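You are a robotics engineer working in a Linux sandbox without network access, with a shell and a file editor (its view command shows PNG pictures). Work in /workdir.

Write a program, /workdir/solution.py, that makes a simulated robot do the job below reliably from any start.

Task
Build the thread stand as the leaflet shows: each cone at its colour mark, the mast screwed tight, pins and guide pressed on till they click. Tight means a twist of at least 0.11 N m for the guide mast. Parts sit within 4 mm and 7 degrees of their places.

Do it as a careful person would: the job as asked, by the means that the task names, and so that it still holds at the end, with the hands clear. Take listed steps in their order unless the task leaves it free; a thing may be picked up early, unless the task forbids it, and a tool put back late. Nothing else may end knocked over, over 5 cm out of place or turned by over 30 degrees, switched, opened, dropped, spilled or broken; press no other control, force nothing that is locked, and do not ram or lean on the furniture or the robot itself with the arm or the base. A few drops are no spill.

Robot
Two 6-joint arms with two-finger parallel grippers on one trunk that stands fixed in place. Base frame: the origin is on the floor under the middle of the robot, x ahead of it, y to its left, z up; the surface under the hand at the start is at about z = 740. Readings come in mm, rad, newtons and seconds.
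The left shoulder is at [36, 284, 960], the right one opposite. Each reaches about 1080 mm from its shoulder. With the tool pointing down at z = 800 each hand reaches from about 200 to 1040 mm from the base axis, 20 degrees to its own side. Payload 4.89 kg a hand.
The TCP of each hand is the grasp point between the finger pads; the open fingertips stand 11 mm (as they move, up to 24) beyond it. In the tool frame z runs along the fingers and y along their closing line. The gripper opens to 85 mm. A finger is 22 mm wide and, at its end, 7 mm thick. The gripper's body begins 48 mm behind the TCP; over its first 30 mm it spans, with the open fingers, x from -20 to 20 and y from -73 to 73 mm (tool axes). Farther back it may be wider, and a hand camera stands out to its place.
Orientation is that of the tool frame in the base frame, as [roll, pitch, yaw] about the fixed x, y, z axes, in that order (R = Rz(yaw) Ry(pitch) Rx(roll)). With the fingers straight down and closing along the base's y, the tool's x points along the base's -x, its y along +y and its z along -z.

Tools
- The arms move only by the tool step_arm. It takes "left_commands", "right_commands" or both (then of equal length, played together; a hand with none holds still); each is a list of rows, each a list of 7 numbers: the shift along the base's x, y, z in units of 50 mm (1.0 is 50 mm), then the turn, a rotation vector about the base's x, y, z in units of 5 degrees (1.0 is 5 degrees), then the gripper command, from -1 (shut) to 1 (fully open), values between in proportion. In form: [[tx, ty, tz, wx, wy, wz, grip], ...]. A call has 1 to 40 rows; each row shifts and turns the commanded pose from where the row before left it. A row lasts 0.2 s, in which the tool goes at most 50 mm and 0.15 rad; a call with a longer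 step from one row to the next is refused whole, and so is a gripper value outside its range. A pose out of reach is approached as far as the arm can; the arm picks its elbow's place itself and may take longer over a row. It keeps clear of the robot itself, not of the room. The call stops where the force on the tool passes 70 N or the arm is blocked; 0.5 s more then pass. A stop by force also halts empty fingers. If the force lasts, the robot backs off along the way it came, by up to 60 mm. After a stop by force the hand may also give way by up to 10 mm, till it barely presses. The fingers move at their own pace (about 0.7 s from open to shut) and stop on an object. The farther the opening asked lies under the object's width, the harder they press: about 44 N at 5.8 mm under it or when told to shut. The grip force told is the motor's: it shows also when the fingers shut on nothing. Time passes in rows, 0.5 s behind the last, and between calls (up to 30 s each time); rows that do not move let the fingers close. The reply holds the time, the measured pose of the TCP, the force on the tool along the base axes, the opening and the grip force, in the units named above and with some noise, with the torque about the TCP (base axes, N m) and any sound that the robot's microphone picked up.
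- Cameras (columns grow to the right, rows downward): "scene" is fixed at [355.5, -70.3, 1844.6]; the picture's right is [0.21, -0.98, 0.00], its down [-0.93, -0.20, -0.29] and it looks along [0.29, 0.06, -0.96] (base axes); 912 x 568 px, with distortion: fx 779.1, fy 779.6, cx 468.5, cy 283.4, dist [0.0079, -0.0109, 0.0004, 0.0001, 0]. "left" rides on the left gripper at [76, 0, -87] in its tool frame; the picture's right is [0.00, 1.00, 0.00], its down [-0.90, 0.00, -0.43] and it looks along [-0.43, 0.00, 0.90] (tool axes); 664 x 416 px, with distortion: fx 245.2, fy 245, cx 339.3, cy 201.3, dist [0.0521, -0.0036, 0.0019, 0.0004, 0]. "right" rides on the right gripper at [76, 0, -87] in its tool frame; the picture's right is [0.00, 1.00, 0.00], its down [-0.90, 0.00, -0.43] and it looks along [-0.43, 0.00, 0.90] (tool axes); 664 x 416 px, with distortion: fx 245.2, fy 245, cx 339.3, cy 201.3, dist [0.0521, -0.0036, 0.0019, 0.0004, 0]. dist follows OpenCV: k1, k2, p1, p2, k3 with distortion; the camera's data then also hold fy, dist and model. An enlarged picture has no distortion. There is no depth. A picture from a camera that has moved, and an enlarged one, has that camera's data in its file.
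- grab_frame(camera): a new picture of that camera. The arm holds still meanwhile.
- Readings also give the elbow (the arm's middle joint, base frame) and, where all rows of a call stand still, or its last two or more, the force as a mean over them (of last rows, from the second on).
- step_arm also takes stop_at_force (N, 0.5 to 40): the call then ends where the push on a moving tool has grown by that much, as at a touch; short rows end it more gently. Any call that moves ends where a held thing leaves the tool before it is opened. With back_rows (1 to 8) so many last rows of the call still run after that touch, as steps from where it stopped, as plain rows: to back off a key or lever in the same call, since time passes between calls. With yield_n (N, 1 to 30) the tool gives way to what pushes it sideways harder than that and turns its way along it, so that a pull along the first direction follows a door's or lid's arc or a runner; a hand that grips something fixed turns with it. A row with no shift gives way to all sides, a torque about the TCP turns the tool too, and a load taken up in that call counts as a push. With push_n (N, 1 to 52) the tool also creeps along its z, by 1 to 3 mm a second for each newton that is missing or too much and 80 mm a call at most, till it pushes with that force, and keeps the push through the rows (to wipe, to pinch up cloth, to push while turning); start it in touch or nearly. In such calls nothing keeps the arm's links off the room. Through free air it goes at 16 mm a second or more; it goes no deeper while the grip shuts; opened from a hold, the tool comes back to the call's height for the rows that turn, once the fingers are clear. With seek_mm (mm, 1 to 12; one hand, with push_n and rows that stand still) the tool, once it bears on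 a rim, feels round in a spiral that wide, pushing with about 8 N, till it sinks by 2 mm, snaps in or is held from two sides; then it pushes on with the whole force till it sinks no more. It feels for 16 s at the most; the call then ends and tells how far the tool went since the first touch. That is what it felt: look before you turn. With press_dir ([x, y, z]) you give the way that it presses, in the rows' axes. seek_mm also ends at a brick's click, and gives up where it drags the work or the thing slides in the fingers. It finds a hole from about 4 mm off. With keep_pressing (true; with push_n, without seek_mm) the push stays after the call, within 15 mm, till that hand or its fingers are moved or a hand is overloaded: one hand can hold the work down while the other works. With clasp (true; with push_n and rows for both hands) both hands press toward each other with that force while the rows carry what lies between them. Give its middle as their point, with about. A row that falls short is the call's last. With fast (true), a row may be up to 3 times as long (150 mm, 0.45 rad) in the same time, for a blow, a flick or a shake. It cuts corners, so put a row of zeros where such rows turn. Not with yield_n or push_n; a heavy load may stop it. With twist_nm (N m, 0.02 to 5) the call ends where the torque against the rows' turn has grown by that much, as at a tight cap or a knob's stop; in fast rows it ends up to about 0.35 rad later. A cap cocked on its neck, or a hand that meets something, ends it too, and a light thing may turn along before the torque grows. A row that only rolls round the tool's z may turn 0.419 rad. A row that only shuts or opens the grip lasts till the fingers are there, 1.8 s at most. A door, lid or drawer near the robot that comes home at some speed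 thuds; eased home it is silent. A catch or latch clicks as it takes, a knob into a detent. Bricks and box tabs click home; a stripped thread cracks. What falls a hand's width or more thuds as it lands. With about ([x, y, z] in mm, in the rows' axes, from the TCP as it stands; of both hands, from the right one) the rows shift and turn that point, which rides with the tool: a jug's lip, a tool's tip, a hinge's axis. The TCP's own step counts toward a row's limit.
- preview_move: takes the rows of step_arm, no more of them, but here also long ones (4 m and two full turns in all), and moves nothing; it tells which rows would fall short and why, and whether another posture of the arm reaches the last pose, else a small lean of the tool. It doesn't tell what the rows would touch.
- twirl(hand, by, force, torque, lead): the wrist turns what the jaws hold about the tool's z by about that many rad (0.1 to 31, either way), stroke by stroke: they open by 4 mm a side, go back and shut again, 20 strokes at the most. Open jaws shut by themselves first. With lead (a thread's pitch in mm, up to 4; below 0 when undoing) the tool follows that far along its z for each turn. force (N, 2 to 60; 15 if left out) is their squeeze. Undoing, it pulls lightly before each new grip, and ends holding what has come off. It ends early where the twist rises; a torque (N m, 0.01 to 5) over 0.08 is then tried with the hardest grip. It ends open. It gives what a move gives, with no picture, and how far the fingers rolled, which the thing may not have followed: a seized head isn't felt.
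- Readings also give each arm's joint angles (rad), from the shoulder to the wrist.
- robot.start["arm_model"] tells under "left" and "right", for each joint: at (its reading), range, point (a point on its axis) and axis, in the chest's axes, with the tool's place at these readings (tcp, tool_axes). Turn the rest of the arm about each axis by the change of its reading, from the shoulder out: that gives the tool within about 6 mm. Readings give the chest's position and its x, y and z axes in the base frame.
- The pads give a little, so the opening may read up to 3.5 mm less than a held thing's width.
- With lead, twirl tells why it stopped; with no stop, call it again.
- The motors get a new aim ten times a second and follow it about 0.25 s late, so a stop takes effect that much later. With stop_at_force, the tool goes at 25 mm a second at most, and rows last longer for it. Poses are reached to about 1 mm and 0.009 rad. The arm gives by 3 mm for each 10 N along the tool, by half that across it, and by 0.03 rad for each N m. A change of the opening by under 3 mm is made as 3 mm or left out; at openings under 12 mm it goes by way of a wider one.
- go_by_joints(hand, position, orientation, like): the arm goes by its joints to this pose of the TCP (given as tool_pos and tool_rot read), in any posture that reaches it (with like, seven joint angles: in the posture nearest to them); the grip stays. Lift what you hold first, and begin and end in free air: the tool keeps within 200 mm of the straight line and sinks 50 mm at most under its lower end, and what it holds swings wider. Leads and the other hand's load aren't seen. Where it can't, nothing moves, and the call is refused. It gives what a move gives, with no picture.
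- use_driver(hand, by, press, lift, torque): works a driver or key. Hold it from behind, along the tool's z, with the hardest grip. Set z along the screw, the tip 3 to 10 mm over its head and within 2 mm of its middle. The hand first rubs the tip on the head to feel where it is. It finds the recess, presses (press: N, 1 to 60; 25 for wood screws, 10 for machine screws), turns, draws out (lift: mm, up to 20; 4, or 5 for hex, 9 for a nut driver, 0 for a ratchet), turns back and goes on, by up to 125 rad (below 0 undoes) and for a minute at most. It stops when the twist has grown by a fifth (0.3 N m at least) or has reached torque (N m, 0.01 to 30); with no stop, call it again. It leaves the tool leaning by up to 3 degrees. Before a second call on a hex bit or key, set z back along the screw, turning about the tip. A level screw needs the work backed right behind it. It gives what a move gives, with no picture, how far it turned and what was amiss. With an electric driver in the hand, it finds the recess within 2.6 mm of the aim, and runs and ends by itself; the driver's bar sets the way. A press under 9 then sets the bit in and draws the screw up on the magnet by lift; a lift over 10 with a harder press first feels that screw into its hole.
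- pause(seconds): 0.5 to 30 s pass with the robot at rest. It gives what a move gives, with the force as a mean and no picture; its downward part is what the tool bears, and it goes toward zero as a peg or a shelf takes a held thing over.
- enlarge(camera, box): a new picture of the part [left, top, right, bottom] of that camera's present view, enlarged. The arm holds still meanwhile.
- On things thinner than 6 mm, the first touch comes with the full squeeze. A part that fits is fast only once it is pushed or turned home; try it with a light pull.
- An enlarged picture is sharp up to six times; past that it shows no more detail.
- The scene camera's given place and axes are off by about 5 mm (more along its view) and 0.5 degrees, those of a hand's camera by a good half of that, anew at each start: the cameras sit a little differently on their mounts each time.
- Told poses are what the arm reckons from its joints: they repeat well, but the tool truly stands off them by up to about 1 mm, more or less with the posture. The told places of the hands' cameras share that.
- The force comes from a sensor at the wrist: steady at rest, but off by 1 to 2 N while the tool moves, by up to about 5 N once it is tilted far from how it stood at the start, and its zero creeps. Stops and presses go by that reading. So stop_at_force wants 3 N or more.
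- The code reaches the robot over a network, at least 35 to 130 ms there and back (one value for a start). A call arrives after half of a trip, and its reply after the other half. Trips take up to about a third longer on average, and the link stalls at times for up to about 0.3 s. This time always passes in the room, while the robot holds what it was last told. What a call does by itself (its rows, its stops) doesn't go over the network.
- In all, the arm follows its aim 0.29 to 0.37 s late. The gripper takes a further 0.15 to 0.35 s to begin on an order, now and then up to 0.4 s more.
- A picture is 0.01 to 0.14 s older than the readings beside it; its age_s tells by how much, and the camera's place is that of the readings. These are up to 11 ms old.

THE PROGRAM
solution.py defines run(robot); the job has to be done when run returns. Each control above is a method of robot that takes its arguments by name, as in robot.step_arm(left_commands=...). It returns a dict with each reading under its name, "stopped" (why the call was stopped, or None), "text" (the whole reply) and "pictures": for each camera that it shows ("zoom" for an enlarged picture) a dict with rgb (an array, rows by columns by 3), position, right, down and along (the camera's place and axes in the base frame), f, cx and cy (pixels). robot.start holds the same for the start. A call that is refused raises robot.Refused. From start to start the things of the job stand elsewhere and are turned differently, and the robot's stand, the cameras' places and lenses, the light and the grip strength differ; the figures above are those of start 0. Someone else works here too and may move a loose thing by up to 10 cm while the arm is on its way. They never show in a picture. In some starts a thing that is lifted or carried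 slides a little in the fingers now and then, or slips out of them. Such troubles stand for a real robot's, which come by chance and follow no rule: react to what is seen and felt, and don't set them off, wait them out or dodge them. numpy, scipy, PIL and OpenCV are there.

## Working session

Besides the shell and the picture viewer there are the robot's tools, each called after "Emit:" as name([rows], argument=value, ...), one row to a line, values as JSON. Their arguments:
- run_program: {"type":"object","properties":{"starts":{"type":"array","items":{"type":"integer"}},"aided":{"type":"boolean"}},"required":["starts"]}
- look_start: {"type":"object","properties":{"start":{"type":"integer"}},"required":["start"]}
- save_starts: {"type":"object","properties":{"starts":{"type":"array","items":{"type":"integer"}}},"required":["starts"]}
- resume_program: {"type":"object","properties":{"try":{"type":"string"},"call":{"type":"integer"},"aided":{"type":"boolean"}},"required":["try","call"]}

Start 0 reads:
time_s: 0.0
left_tool_pos: [633.1, 182.7, 1060.0]
left_tool_rot: [-3.141, 0.0, -3.141]
left_ft_force: [0.0, 0.0, 0.0]
left_wrist_torque: [0.0, 0.0, 0.0]
left_opening: 85.3
left_grip_force: 0.0
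left_joint angles: [0.175, 0.284, 0.0, 1.456, 1.74, 1.571, 0.175]
left_elbow: [175.8, 391.9, 1367.9]
right_tool_pos: [681.6, -330.4, 1009.6]
right_tool_rot: [-3.141, 0.0, -3.142]
right_ft_force: [0.0, 0.0, 0.0]
right_wrist_torque: [0.0, 0.0, 0.0]
right_opening: 85.3
right_grip_force: 0.1
right_joint angles: [-0.072, 0.328, 0.0, 1.527, 1.857, 1.571, -0.073]
right_elbow: [197.9, -423.1, 1362.0]
chest position: [0.2, -0.1, 960.1]
chest axes: [[1.0, 0.0004, 0.0], [-0.0004, 1.0, 0.0], [0.0, 0.0, 1.0]]
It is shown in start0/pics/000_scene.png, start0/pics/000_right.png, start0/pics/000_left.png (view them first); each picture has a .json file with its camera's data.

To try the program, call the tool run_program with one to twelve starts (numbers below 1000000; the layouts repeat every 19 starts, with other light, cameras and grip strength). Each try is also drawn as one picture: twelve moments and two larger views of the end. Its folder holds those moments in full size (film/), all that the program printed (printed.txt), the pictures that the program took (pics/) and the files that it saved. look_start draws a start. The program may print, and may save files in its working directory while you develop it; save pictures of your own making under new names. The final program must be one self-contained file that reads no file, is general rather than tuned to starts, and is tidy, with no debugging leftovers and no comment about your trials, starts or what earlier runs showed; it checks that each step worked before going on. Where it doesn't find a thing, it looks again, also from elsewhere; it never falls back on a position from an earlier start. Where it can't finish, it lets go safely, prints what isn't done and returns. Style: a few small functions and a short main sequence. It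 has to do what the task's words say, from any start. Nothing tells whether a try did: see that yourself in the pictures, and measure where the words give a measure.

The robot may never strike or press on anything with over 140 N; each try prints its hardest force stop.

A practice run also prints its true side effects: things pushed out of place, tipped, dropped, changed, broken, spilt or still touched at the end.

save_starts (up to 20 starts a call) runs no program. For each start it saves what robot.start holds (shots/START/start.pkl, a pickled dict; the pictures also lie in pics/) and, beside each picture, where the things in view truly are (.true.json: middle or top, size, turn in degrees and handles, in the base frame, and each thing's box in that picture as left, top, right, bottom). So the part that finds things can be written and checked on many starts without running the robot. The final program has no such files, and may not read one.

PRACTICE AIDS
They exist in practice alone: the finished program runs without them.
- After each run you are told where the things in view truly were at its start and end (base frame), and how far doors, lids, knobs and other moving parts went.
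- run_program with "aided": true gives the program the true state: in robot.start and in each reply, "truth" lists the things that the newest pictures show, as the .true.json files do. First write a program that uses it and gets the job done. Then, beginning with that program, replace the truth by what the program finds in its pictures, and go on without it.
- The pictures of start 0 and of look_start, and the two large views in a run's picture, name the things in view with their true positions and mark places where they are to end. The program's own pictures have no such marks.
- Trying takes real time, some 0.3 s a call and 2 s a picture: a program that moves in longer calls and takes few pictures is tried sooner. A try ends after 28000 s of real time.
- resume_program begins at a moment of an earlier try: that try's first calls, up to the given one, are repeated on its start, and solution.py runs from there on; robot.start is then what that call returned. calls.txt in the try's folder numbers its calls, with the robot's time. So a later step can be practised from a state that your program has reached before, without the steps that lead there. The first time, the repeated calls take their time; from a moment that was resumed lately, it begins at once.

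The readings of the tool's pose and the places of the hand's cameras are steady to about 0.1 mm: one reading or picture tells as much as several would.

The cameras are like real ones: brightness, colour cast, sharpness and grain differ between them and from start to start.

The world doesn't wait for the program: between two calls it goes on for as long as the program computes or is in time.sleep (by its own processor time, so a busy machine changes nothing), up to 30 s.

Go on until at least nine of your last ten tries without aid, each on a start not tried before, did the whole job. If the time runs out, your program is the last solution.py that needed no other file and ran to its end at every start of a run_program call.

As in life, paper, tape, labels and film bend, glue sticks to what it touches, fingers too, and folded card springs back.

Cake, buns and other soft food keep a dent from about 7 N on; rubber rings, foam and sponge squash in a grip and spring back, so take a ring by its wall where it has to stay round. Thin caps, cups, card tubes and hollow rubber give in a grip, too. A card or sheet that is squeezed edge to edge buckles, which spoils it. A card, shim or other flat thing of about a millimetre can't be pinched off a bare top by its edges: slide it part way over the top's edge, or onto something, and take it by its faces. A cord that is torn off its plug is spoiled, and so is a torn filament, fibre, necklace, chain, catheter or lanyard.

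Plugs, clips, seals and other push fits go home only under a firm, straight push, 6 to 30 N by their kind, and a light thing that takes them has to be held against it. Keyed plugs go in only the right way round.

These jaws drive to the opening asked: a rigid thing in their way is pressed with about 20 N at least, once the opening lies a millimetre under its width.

```bash
cd /workdir; ls -laR . | head -50; cat start0/pics/*.json; nproc; free -g; python3 -V
```

```text
.:
total 16
drwxr-xr-x  4 agent agent 4096 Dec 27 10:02 .
drwxr-xr-x 22 root  root  4096 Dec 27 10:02 ..
drwxr-xr-x  2 agent agent 4096 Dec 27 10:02 pics
drwxr-xr-x  3 agent agent 4096 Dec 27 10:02 start0

./pics:
total 8
drwxr-xr-x 2 agent agent 4096 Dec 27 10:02 .
drwxr-xr-x 4 agent agent 4096 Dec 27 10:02 ..

./start0:
total 12
drwxr-xr-x 3 agent agent 4096 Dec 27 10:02 .
drwxr-xr-x 4 agent agent 4096 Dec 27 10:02 ..
drwxr-xr-x 2 agent agent 4096 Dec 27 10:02 pics

./start0/pics:
total 1584
drwxr-xr-x 2 agent agent   4096 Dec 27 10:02 .
drwxr-xr-x 3 agent agent   4096 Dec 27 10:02 ..
-rw-r--r-- 1 agent agent    271 Jan  1  1970 000_left.json
-rw-r--r-- 1 agent agent 426486 Jan  1  1970 000_left.png
-rw-r--r-- 1 agent agent    272 Jan  1  1970 000_right.json
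-rw-r--r-- 1 agent agent 395964 Jan  1  1970 000_right.png
-rw-r--r-- 1 agent agent    274 Jan  1  1970 000_scene.json
-rw-r--r-- 1 agent agent 772500 Jan  1  1970 000_scene.png
{"position": [555.7, 182.7, 1146.2], "right": [-0.0003, 1.0, 0.0006], "down": [0.9026, 0.0001, 0.4306], "along": [0.4306, 0.0007, -0.9026], "f": 245.2, "cx": 339.3, "cy": 201.3, "fy": 245.0, "dist": [0.0521, -0.0036, 0.0019, 0.0004, 0], "model": "radial", "age_s": 0.043}{"position": [605.8, -329.6, 1095.7], "right": [-0.0008, 1.0, 0.0011], "down": [0.9028, 0.0003, 0.4299], "along": [0.4299, 0.0014, -0.9028], "f": 245.2, "cx": 339.3, "cy": 201.3, "fy": 245.0, "dist": [0.0521, -0.0036, 0.0019, 0.0004, 0], "model": "radial", "age_s": 0.015}{"position": [355.5, -70.3, 1844.6], "right": [0.2097, -0.9778, 0.0], "down": [-0.9346, -0.2005, -0.2938], "along": [0.2873, 0.0616, -0.9559], "f": 779.1, "cx": 468.5, "cy": 283.4, "fy": 779.6, "dist": [0.0079, -0.0109, 0.0004, 0.0001, 0], "model": "radial", "age_s": 0.043}2
               total        used        free      shared  buff/cache   available
Mem:               3           0           3           0           0           3
Swap:              0           0           0
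Python 3.13.15
```

View /workdir/start0/pics/000_scene.png

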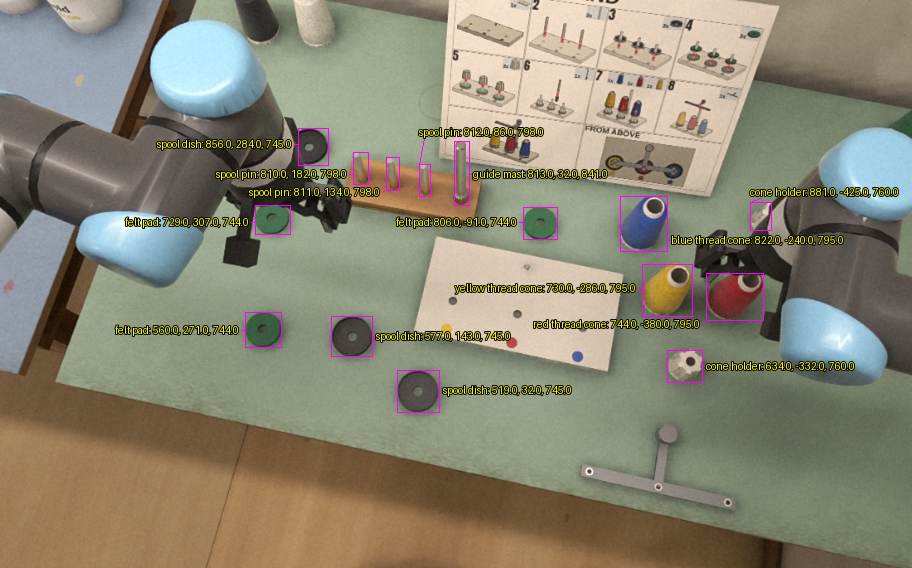

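View /workdir/start0/pics/000_right.png

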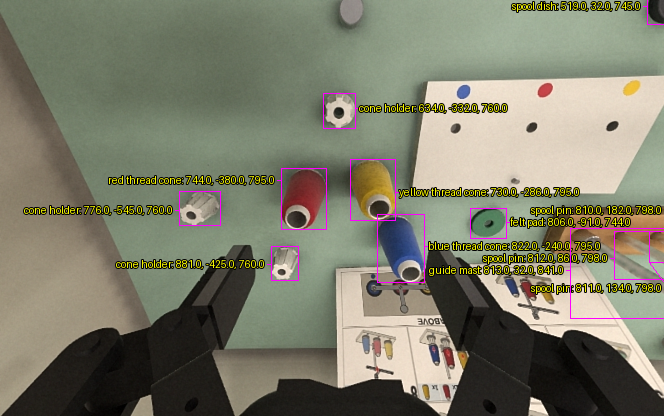

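View /workdir/start0/pics/000_left.png

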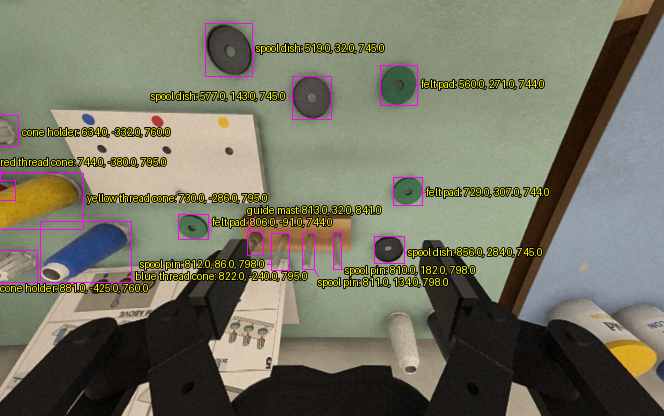

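Emit:
save_starts(starts=[0,1,2,3,4,5,6,7,8,9,10,11,12,13,14,15,16,17,18])

```text
shots/0: start.pkl, pics/000_scene.true.json, pics/000_right.true.json, pics/000_left.true.json
shots/1: start.pkl, pics/000_scene.true.json, pics/000_right.true.json, pics/000_left.true.json
shots/2: start.pkl, pics/000_scene.true.json, pics/000_right.true.json, pics/000_left.true.json
shots/3: start.pkl, pics/000_scene.true.json, pics/000_right.true.json, pics/000_left.true.json
shots/4: start.pkl, pics/000_scene.true.json, pics/000_right.true.json, pics/000_left.true.json
shots/5: start.pkl, pics/000_scene.true.json, pics/000_right.true.json, pics/000_left.true.json
shots/6: start.pkl, pics/000_scene.true.json, pics/000_right.true.json, pics/000_left.true.json
shots/7: start.pkl, pics/000_scene.true.json, pics/000_right.true.json, pics/000_left.true.json
shots/8: start.pkl, pics/000_scene.true.json, pics/000_right.true.json, pics/000_left.true.json
shots/9: start.pkl, pics/000_scene.true.json, pics/000_right.true.json, pics/000_left.true.json
shots/10: start.pkl, pics/000_scene.true.json, pics/000_right.true.json, pics/000_left.true.json
shots/11: start.pkl, pics/000_scene.true.json, pics/000_right.true.json, pics/000_left.true.json
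shots/12: start.pkl, pics/000_scene.true.json, pics/000_right.true.json, pics/000_left.true.json
shots/13: start.pkl, pics/000_scene.true.json, pics/000_right.true.json, pics/000_left.true.json
shots/14: start.pkl, pics/000_scene.true.json, pics/000_right.true.json, pics/000_left.true.json
shots/15: start.pkl, pics/000_scene.true.json, pics/000_right.true.json, pics/000_left.true.json
shots/16: start.pkl, pics/000_scene.true.json, pics/000_right.true.json, pics/000_left.true.json
shots/17: start.pkl, pics/000_scene.true.json, pics/000_right.true.json, pics/000_left.true.json
shots/18: start.pkl, pics/000_scene.true.json, pics/000_right.true.json, pics/000_left.true.json
```

```bash
cd /workdir; cat > solution.py <<'E'
import numpy as np
def run(robot):
    print({k:(v if k not in('pictures',) else list(v)) for k,v in robot.start.items()})
    for box in ([430,0,790,210],[440,0,620,110],[600,0,780,110],[435,45,615,160],[590,70,770,200],[400,220,640,390],[330,120,500,230],[560,410,750,530],[600,180,790,390]):
        r=robot.enlarge(camera='scene',box=box)
        print(r['text'], {k:(v.shape if k=='rgb' else v) for k,v in r['pictures']['zoom'].items()})
E
```

```text
(no output)
```

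Emit:
run_program(starts=[0], aided=true)

```text
start 0: the program ran to its end; ended at 1 s after 9 calls; force stops 0; side effects: none; picture: runs/002_start0/film.png
truly, at the start (base frame, mm): spool dish middle [577.0, 143.0, 745.0], turned -148.0 degrees; felt pad middle [806.0, -91.0, 744.0], turned 76.0 degrees; cone holder middle [634.0, -332.0, 760.0], turned -92.0 degrees; yellow thread cone middle [730.0, -286.0, 795.0], turned -30.0 degrees; spool dish middle [519.0, 32.0, 745.0], turned -31.0 degrees; felt pad middle [560.0, 271.0, 744.0], turned -52.0 degrees; cone holder middle [776.0, -545.0, 760.0], turned -90.0 degrees; red thread cone middle [744.0, -380.0, 795.0], turned -16.0 degrees; spool dish middle [856.0, 284.0, 745.0], turned -34.0 degrees; felt pad middle [729.0, 307.0, 744.0], turned -164.0 degrees; cone holder middle [881.0, -425.0, 760.0], turned 4.0 degrees; blue thread cone middle [822.0, -240.0, 795.0], turned 87.0 degrees; spool pin middle [810.0, 182.0, 798.0], turned -89.0 degrees; spool pin middle [811.0, 134.0, 798.0], turned -89.0 degrees; spool pin middle [812.0, 86.0, 798.0], turned -89.0 degrees; guide mast middle [813.0, 32.0, 841.0], turned -89.0 degrees
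truly, at the end (base frame, mm): spool dish middle [577.0, 143.0, 745.0], turned -148.0 degrees; felt pad middle [806.0, -91.0, 744.0], turned 76.0 degrees; cone holder middle [634.0, -332.0, 760.0], turned -92.0 degrees; yellow thread cone middle [730.0, -286.0, 795.0], turned -30.0 degrees; spool dish middle [519.0, 32.0, 745.0], turned -31.0 degrees; felt pad middle [560.0, 271.0, 744.0], turned -52.0 degrees; cone holder middle [776.0, -545.0, 760.0], turned -90.0 degrees; red thread cone middle [744.0, -380.0, 795.0], turned -16.0 degrees; spool dish middle [856.0, 284.0, 745.0], turned -34.0 degrees; felt pad middle [729.0, 307.0, 744.0], turned -164.0 degrees; cone holder middle [881.0, -425.0, 760.0], turned 4.0 degrees; blue thread cone middle [822.0, -240.0, 795.0], turned 87.0 degrees; spool pin middle [810.0, 182.0, 798.0], turned -89.0 degrees; spool pin middle [811.0, 134.0, 798.0], turned -89.0 degrees; spool pin middle [812.0, 86.0, 798.0], turned -89.0 degrees; guide mast middle [813.0, 32.0, 841.0], turned -89.0 degrees
75.4, 'cx': 97.6, 'cy': 737.5, 'age_s': 0.024, 'rgb': (572, 912, 3)}
5.07 times; it has an f, cx and cy of its own {'position': array([ 355.5,  -70.3, 1844.6]), 'right': array([ 0.2097, -0.9778,  0.    ]), 'down': array([-0.9346, -0.2005, -0.2938]), 'along': array([ 0.2873,  0.0616, -0.9559]), 'f': 3949.0, 'cx': 144.3, 'cy': 1442.1, 'age_s': 0.037, 'rgb': (572, 912, 3)}
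5.07 times; it has an f, cx and cy of its own {'position': array([ 355.5,  -70.3, 1844.6]), 'right': array([ 0.2097, -0.9778,  0.    ]), 'down': array([-0.9346, -0.2005, -0.2938]), 'along': array([ 0.2873,  0.0616, -0.9559]), 'f': 3952.6, 'cx': -666.7, 'cy': 1443.0, 'age_s': 0.037, 'rgb': (572, 912, 3)}
4.97 times; it has an f, cx and cy of its own {'position': array([ 355.5,  -70.3, 1844.6]), 'right': array([ 0.2097, -0.9778,  0.    ]), 'down': array([-0.9346, -0.2005, -0.2938]), 'along': array([ 0.2873,  0.0616, -0.9559]), 'f': 3875.9, 'cx': 174.8, 'cy': 1184.7, 'age_s': 0.018, 'rgb': (572, 912, 3)}
4.40 times; it has an f, cx and cy of its own {'position': array([ 355.5,  -70.3, 1844.6]), 'right': array([ 0.2097, -0.9778,  0.    ]), 'down': array([-0.9346, -0.2005, -0.2938]), 'along': array([ 0.2873,  0.0616, -0.9559]), 'f': 3428.5, 'cx': -474.1, 'cy': 938.2, 'age_s': 0.028, 'rgb': (572, 912, 3)}
3.36 times; it has an f, cx and cy of its own {'position': array([ 355.5,  -70.3, 1844.6]), 'right': array([ 0.2097, -0.9778,  0.    ]), 'down': array([-0.9346, -0.2005, -0.2938]), 'along': array([ 0.2873,  0.0616, -0.9559]), 'f': 2621.1, 'cx': 282.8, 'cy': 213.1, 'age_s': 0.036, 'rgb': (572, 912, 3)}
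5.20 times; it has an f, cx and cy of its own {'position': array([ 355.5,  -70.3, 1844.6]), 'right': array([ 0.2097, -0.9778,  0.    ]), 'down': array([-0.9346, -0.2005, -0.2938]), 'along': array([ 0.2873,  0.0616, -0.9559]), 'f': 4051.1, 'cx': 734.2, 'cy': 848.9, 'age_s': 0.017, 'rgb': (572, 912, 3)}
4.77 times; it has an f, cx and cy of its own {'position': array([ 355.5,  -70.3, 1844.6]), 'right': array([ 0.2097, -0.9778,  0.    ]), 'down': array([-0.9346, -0.2005, -0.2938]), 'along': array([ 0.2873,  0.0616, -0.9559]), 'f': 3717.8, 'cx': -432.9, 'cy': -602.9, 'age_s': 0.04, 'rgb': (572, 912, 3)}
2.73 times; it has an f, cx and cy of its own {'position': array([ 355.5,  -70.3, 1844.6]), 'right': array([ 0.2097, -0.9778,  0.    ]), 'down': array([-0.9346, -0.2005, -0.2938]), 'along': array([ 0.2873,  0.0616, -0.9559]), 'f': 2123.1, 'cx': -160.8, 'cy': 281.4, 'age_s': 0.021, 'rgb': (572, 912, 3)}
```

```bash
cd /workdir; find runs -type f | head -50; head -c 9000 runs/002_start0/printed.txt; cat shots/0/pics/000_scene.true.json; ls shots/0 shots/0/pics
```

```text
runs/002_start0/film/01_0s.png
runs/002_start0/film/06_1s.png
runs/002_start0/film/03_0s.png
runs/002_start0/film/08_1s.png
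runs/002_start0/film/11_1s.png
runs/002_start0/film/02_0s.png
runs/002_start0/film/00_0s.png
runs/002_start0/film/04_0s.png
runs/002_start0/film/07_1s.png
runs/002_start0/film/10_1s.png
runs/002_start0/film/05_0s.png
runs/002_start0/film/09_1s.png
runs/002_start0/calls.txt
runs/002_start0/solution.py
runs/002_start0/printed.txt
runs/002_start0/pics/007_zoom.json
runs/002_start0/pics/004_zoom.png
runs/002_start0/pics/008_zoom.png
runs/002_start0/pics/000_scene.png
runs/002_start0/pics/003_zoom.json
runs/002_start0/pics/005_zoom.png
runs/002_start0/pics/000_left.json
runs/002_start0/pics/000_left.png
runs/002_start0/pics/002_zoom.json
runs/002_start0/pics/000_scene.json
runs/002_start0/pics/007_zoom.png
runs/002_start0/pics/008_zoom.json
runs/002_start0/pics/009_zoom.png
runs/002_start0/pics/000_right.png
runs/002_start0/pics/001_zoom.png
runs/002_start0/pics/001_zoom.json
runs/002_start0/pics/006_zoom.json
runs/002_start0/pics/006_zoom.png
runs/002_start0/pics/004_zoom.json
runs/002_start0/pics/003_zoom.png
runs/002_start0/pics/009_zoom.json
runs/002_start0/pics/002_zoom.png
runs/002_start0/pics/005_zoom.json
runs/002_start0/pics/000_right.json
runs/002_start0/film.png
{'stopped': None, 'text': 'time_s: 0.0\nleft_tool_pos: [633.1, 182.7, 1060.0]\nleft_tool_rot: [-3.141, 0.0, -3.141]\nleft_ft_force: [0.0, 0.0, 0.0]\nleft_wrist_torque: [0.0, 0.0, 0.0]\nleft_opening: 85.3\nleft_grip_force: 0.0\nleft_joint angles: [0.175, 0.284, 0.0, 1.456, 1.74, 1.571, 0.175]\nleft_elbow: [175.8, 391.9, 1367.9]\nright_tool_pos: [681.6, -330.4, 1009.6]\nright_tool_rot: [-3.141, 0.0, -3.142]\nright_ft_force: [0.0, 0.0, 0.0]\nright_wrist_torque: [0.0, 0.0, 0.0]\nright_opening: 85.3\nright_grip_force: 0.1\nright_joint angles: [-0.072, 0.328, 0.0, 1.527, 1.857, 1.571, -0.073]\nright_elbow: [197.9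, -423.1, 1362.0]\nchest position: [0.2, -0.1, 960.1]\nchest axes: [[1.0, 0.0004, 0.0], [-0.0004, 1.0, 0.0], [0.0, 0.0, 1.0]]', 'time_s': 0.0, 'left_tool_pos': [633.1, 182.7, 1060.0], 'left_tool_rot': [-3.141, 0.0, -3.141], 'left_ft_force': [0.0, 0.0, 0.0], 'left_wrist_torque': [0.0, 0.0, 0.0], 'left_opening': 85.3, 'left_grip_force': 0.0, 'left_joint angles': [0.175, 0.284, 0.0, 1.456, 1.74, 1.571, 0.175], 'left_elbow': [175.8, 391.9, 1367.9], 'right_tool_pos': [681.6, -330.4, 1009.6], 'right_tool_rot': [-3.141, 0.0, -3.142], 'right_ft_force': [0.0, 0.0, 0.0], 'right_wrist_torque': [0.0, 0.0, 0.0], 'right_opening': 85.3, 'right_grip_force': 0.1, 'right_joint angles': [-0.072, 0.328, 0.0, 1.527, 1.857, 1.571, -0.073], 'right_elbow': [197.9, -423.1, 1362.0], 'chest position': [0.2, -0.1, 960.1], 'chest axes': [[1.0, 0.0004, 0.0], [-0.0004, 1.0, 0.0], [0.0, 0.0, 1.0]], 'truth': [{'name': 'spool dish', 'centre': [577.0, 143.0, 745.0], 'size': [58.0, 58.0, 10.0], 'yaw': -148.0, 'tilt': 0, 'foot_top_z': [740.0, 750.0]}, {'name': 'felt pad', 'centre': [806.0, -91.0, 744.0], 'size': [51.0, 51.0, 8.0], 'yaw': 76.0, 'tilt': 0, 'foot_top_z': [740.0, 748.0]}, {'name': 'cone holder', 'centre': [634.0, -332.0, 760.0], 'size': [43.0, 43.0, 40.0], 'yaw': -92.0, 'tilt': 0, 'foot_top_z': [740.0, 780.0]}, {'name': 'yellow thread cone', 'centre': [730.0, -286.0, 795.0], 'size': [58.0, 58.0, 110.0], 'yaw': -30.0, 'tilt': 0, 'foot_top_z': [740.0, 850.0]}, {'name': 'spool dish', 'centre': [519.0, 32.0, 745.0], 'size': [58.0, 58.0, 10.0], 'yaw': -31.0, 'tilt': 0, 'foot_top_z': [740.0, 750.0]}, {'name': 'felt pad', 'centre': [560.0, 271.0, 744.0], 'size': [51.0, 51.0, 8.0], 'yaw': -52.0, 'tilt': 0, 'foot_top_z': [740.0, 748.0]}, {'name': 'cone holder', 'centre': [776.0, -545.0, 760.0], 'size':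 [43.0, 43.0, 40.0], 'yaw': -90.0, 'tilt': 0, 'foot_top_z': [740.0, 780.0]}, {'name': 'red thread cone', 'centre': [744.0, -380.0, 795.0], 'size': [58.0, 58.0, 110.0], 'yaw': -16.0, 'tilt': 0, 'foot_top_z': [740.0, 850.0]}, {'name': 'spool dish', 'centre': [856.0, 284.0, 745.0], 'size': [58.0, 58.0, 10.0], 'yaw': -34.0, 'tilt': 0, 'foot_top_z': [740.0, 750.0]}, {'name': 'felt pad', 'centre': [729.0, 307.0, 744.0], 'size': [51.0, 51.0, 8.0], 'yaw': -164.0, 'tilt': 0, 'foot_top_z': [740.0, 748.0]}, {'name': 'cone holder', 'centre': [881.0, -425.0, 760.0], 'size': [43.0, 43.0, 40.0], 'yaw': 4.0, 'tilt': 0, 'foot_top_z': [740.0, 780.0]}, {'name': 'blue thread cone', 'centre': [822.0, -240.0, 795.0], 'size': [58.0, 58.0, 110.0], 'yaw': 87.0, 'tilt': 0, 'foot_top_z': [740.0, 850.0]}, {'name': 'spool pin', 'centre': [810.0, 182.0, 798.0], 'size': [12.0, 12.0, 105.0], 'yaw': -89.0, 'tilt': 0, 'foot_top_z': [746.0, 851.0]}, {'name': 'spool pin', 'centre': [811.0, 134.0, 798.0], 'size': [12.0, 12.0, 105.0], 'yaw': -89.0, 'tilt': 0, 'foot_top_z': [746.0, 851.0]}, {'name': 'spool pin', 'centre': [812.0, 86.0, 798.0], 'size': [12.0, 12.0, 105.0], 'yaw': -89.0, 'tilt': 0, 'foot_top_z': [746.0, 851.0]}, {'name': 'guide mast', 'centre': [813.0, 32.0, 841.0], 'size': [22.0, 21.0, 190.0], 'yaw': -89.0, 'tilt': 0, 'foot_top_z': [746.0, 936.0]}], 'pictures': ['scene', 'right', 'left'], 'arm_model': {'left': {'at': [0.17471, 0.28431, 0.0, 1.45543, 1.74044, 1.57027, 0.17471], 'range': [[-2.96706, 2.96706], [-1.65806, 1.95477], [0.0, 0.0], [0.03491, 2.86234], [-1.15192, 4.76475], [-2.96706, 2.96706], [-3.05433, 3.05433]], 'point': [[60.0, 420.0, 0.0], [36.0, 284.1, 0.0], [36.0, 284.1, 0.0], [176.2, 392.4, 407.9], [556.8, 325.2, 342.0], [534.7, 200.2, 342.0], [633.2, 182.7, 242.0]], 'axis': [[0.0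, 0.0, -1.0], [0.1738, 0.9848, 0.0], [0.0, 0.0, 0.0], [0.1738, 0.9848, 0.0], [-0.1738, -0.9848, 0.0], [0.9848, -0.1738, 0.0006], [-0.0005, 0.0006, 1.0]], 'slides': [False, False, False, False, False, False, False], 'tcp': [633.3, 182.7, 100.0], 'tool_axes': [[-1.0, -0.0001, -0.0005], [-0.0001, 1.0, -0.0006], [0.0005, -0.0006, -1.0]]}, 'right': {'at': [-0.07226, 0.32882, 0.0, 1.52804, 1.85703, 1.57097, -0.07278], 'range': [[-2.96706, 2.96706], [-1.65806, 1.95477], [0.0, 0.0], [0.03491, 2.86234], [-1.15192, 4.76475], [-2.96706, 2.96706], [-3.05433, 3.05433]], 'point': [[60.0, -420.0, 0.0], [70.0, -282.4, 0.0], [70.0, -282.4, 0.0], [197.4, -422.9, 402.2], [572.5, -450.1, 291.6], [581.7, -323.4, 291.6], [681.4, -330.6, 191.6]], 'axis': [[0.0, 0.0, 1.0], [0.0722, 0.9974, 0.0], [0.0, 0.0, 0.0], [0.0722, 0.9974, 0.0], [-0.0722, -0.9974, 0.0], [-0.9974, 0.0722, -0.0002], [0.0002, -0.0002, -1.0]], 'slides': [False, False, False, False, False, False, False], 'tcp': [681.5, -330.7, 49.6], 'tool_axes': [[-1.0, -0.0005, -0.0002], [-0.0005, 1.0, -0.0002], [0.0002, -0.0002, -1.0]]}}}
2.54 times; it has an f, cx and cy of its own {'position': array([ 355.5,  -70.3, 1844.6]), 'right': array([ 0.2097, -0.9778,  0.    ]), 'down': array([-0.9346, -0.2005, -0.2938]), 'along': array([ 0.2873,  0.0616, -0.9559]), 'f': 1975.4, 'cx': 97.6, 'cy': 737.5, 'age_s': 0.024, 'rgb': (572, 912, 3)}
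5.07 times; it has an f, cx and cy of its own {'position': array([ 355.5,  -70.3, 1844.6]), 'right': array([ 0.2097, -0.9778,  0.    ]), 'down': array([-0.9346, -0.2005, -0.2938]), 'along': array([ 0.2873,  0.0616, -0.9559]), 'f': 3949.0, 'cx': 144.3, 'cy': 1442.1, 'age_s': 0.037, 'rgb': (572, 912, 3)}
5.07 times; it has an f, cx and cy of its own {'position': array([ 355.5,  -70.3, 1844.6]), 'right': array([ 0.2097, -0.9778,  0.    ]), 'down': array([-0.9346, -0.2005, -0.2938]), 'along': array([ 0.2873,  0.0616, -0.9559]), 'f': 3952.6, 'cx': -666.7, 'cy': 1443.0, 'age_s': 0.037, 'rgb': (572, 912, 3)}
4.97 times; it has an f, cx and cy of its own {'position': array([ 355.5,  -70.3, 1844.6]), 'right': array([ 0.2097, -0.9778,  0.    ]), 'down': array([-0.9346, -0.2005, -0.2938]), 'along': array([ 0.2873,  0.0616, -0.9559]), 'f': 3875.9, 'cx': 174.8, 'cy': 1184.7, 'age_s': 0.018, 'rgb': (572, 912, 3)}
4.40 times; it has an f, cx and cy of its own {'position': array([ 355.5,  -70.3, 1844.6]), 'right': array([ 0.2097, -0.9778,  0.    ]), 'down': array([-0.9346, -0.2005, -0.2938]), 'along': array([ 0.2873,  0.0616, -0.9559]), 'f': 3428.5, 'cx': -474.1, 'cy': 938.2, 'age_s': 0.028, 'rgb': (572, 912, 3)}
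3.36 times; it has an f, cx and cy of its own {'position': array([ 355.5,  -70.3, 1844.6]), 'right': array([ 0.2097, -0.9778,  0.    ]), 'down': array([-0.9346, -0.2005, -0.2938]), 'along': array([ 0.2873,  0.0616, -0.9559]), 'f': 2621.1, 'cx': 282.8, 'cy': 213.1, 'age_s': 0.036, 'rgb': (572, 912, 3)}
5.20 times; it has an f, cx and cy of its own {'position': array([ 355.5,  -70.3, 1844.6]), 'right': array([ 0.2097, -0.9778,  0.    ]), 'down': array([-0.9346, -0.2005, -0.2938]), 'along': array([ 0.2873,  0.0616, -0.9559]), 'f': 4051.1, 'cx': 734.2, 'cy': 848.9, 'age_s': 0.017, 'rgb': (572, 912, 3)}
4.77 times; it has an f, cx and cy of its own {'position': array([ 355.5,  -70.3, 1844.6]), 'right': array([ 0.2097, -0.9778,  0.    ]), 'down': array([-0.9346, -0.2005, -0.2938]), 'along': array([ 0.2873,  0.0616, -0.9559]), 'f': 3717.8, 'cx': -432.9, 'cy': -602.9, 'age_s': 0.04, 'rgb': (572, 912, 3)}
2.73 times; it has an f, cx and cy of its own {'position': array([ 355.5,  -70.3, 1844.6]), 'right': array([ 0.2097, -0.9778,  0.    ]), 'down': array([-0.9346, -0.2005, -0.2938]), 'along': array([ 0.2873,  0.0616, -0.9559]), 'f': 2123.1, 'cx': -160.8, 'cy': 281.4, 'age_s': 0.021, 'rgb': (572, 912, 3)}
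{"time_s": 0.0, "things": [{"name": "spool dish", "centre": [577.0, 143.0, 745.0], "size": [58.0, 58.0, 10.0], "yaw": -148.0, "tilt": 0, "foot_top_z": [740.0, 750.0], "box": [331, 316, 372, 356]}, {"name": "felt pad", "centre": [806.0, -91.0, 744.0], "size": [51.0, 51.0, 8.0], "yaw": 76.0, "tilt": 0, "foot_top_z": [740.0, 748.0], "box": [523, 207, 557, 239]}, {"name": "cone holder", "centre": [634.0, -332.0, 760.0], "size": [43.0, 43.0, 40.0], "yaw": -92.0, "tilt": 0, "foot_top_z": [740.0, 780.0], "box": [667, 350, 702, 382]}, {"name": "yellow thread cone", "centre": [730.0, -286.0, 795.0], "size": [58.0, 58.0, 110.0], "yaw": -30.0, "tilt": 0, "foot_top_z": [740.0, 850.0], "box": [642, 264, 692, 316]}, {"name": "spool dish", "centre": [519.0, 32.0, 745.0], "size": [58.0, 58.0, 10.0], "yaw": -31.0, "tilt": 0, "foot_top_z": [740.0, 750.0], "box": [397, 370, 439, 412]}, {"name": "felt pad", "centre": [560.0, 271.0, 744.0], "size": [51.0, 51.0, 8.0], "yaw": -52.0, "tilt": 0, "foot_top_z": [740.0, 748.0], "box": [245, 312, 281, 347]}, {"name": "cone holder", "centre": [776.0, -545.0, 760.0], "size": [43.0, 43.0, 40.0], "yaw": -90.0, "tilt": 0, "foot_top_z": [740.0, 780.0]}, {"name": "red thread cone", "centre": [744.0, -380.0, 795.0], "size": [58.0, 58.0, 110.0], "yaw": -16.0, "tilt": 0, "foot_top_z": [740.0, 850.0], "box": [706, 273, 763, 320]}, {"name": "spool dish", "centre": [856.0, 284.0, 745.0], "size": [58.0, 58.0, 10.0], "yaw": -34.0, "tilt": 0, "foot_top_z": [740.0, 750.0], "box": [298, 128, 328, 165]}, {"name": "felt pad", "centre": [729.0, 307.0, 744.0], "size": [51.0, 51.0, 8.0], "yaw": -164.0, "tilt": 0, "foot_top_z": [740.0, 748.0], "box": [255, 205, 290, 234]}, {"name": "cone holder", "centre": [881.0, -425.0, 760.0], "size": [43.0, 43.0, 40.0], "yaw": 4.0, "tilt":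 0, "foot_top_z": [740.0, 780.0], "box": [750, 202, 771, 230]}, {"name": "blue thread cone", "centre": [822.0, -240.0, 795.0], "size": [58.0, 58.0, 110.0], "yaw": 87.0, "tilt": 0, "foot_top_z": [740.0, 850.0], "box": [620, 196, 667, 251]}, {"name": "spool pin", "centre": [810.0, 182.0, 798.0], "size": [12.0, 12.0, 105.0], "yaw": -89.0, "tilt": 0, "foot_top_z": [746.0, 851.0], "box": [353, 152, 368, 184]}, {"name": "spool pin", "centre": [811.0, 134.0, 798.0], "size": [12.0, 12.0, 105.0], "yaw": -89.0, "tilt": 0, "foot_top_z": [746.0, 851.0], "box": [386, 157, 399, 190]}, {"name": "spool pin", "centre": [812.0, 86.0, 798.0], "size": [12.0, 12.0, 105.0], "yaw": -89.0, "tilt": 0, "foot_top_z": [746.0, 851.0], "box": [419, 164, 430, 196]}, {"name": "guide mast", "centre": [813.0, 32.0, 841.0], "size": [22.0, 21.0, 190.0], "yaw": -89.0, "tilt": 0, "foot_top_z": [746.0, 936.0], "box": [454, 141, 469, 205]}]}shots/0:
pics
start.pkl

shots/0/pics:
000_left.json
000_left.png
000_left.true.json
000_right.json
000_right.png
000_right.true.json
000_scene.json
000_scene.png
000_scene.true.json
```

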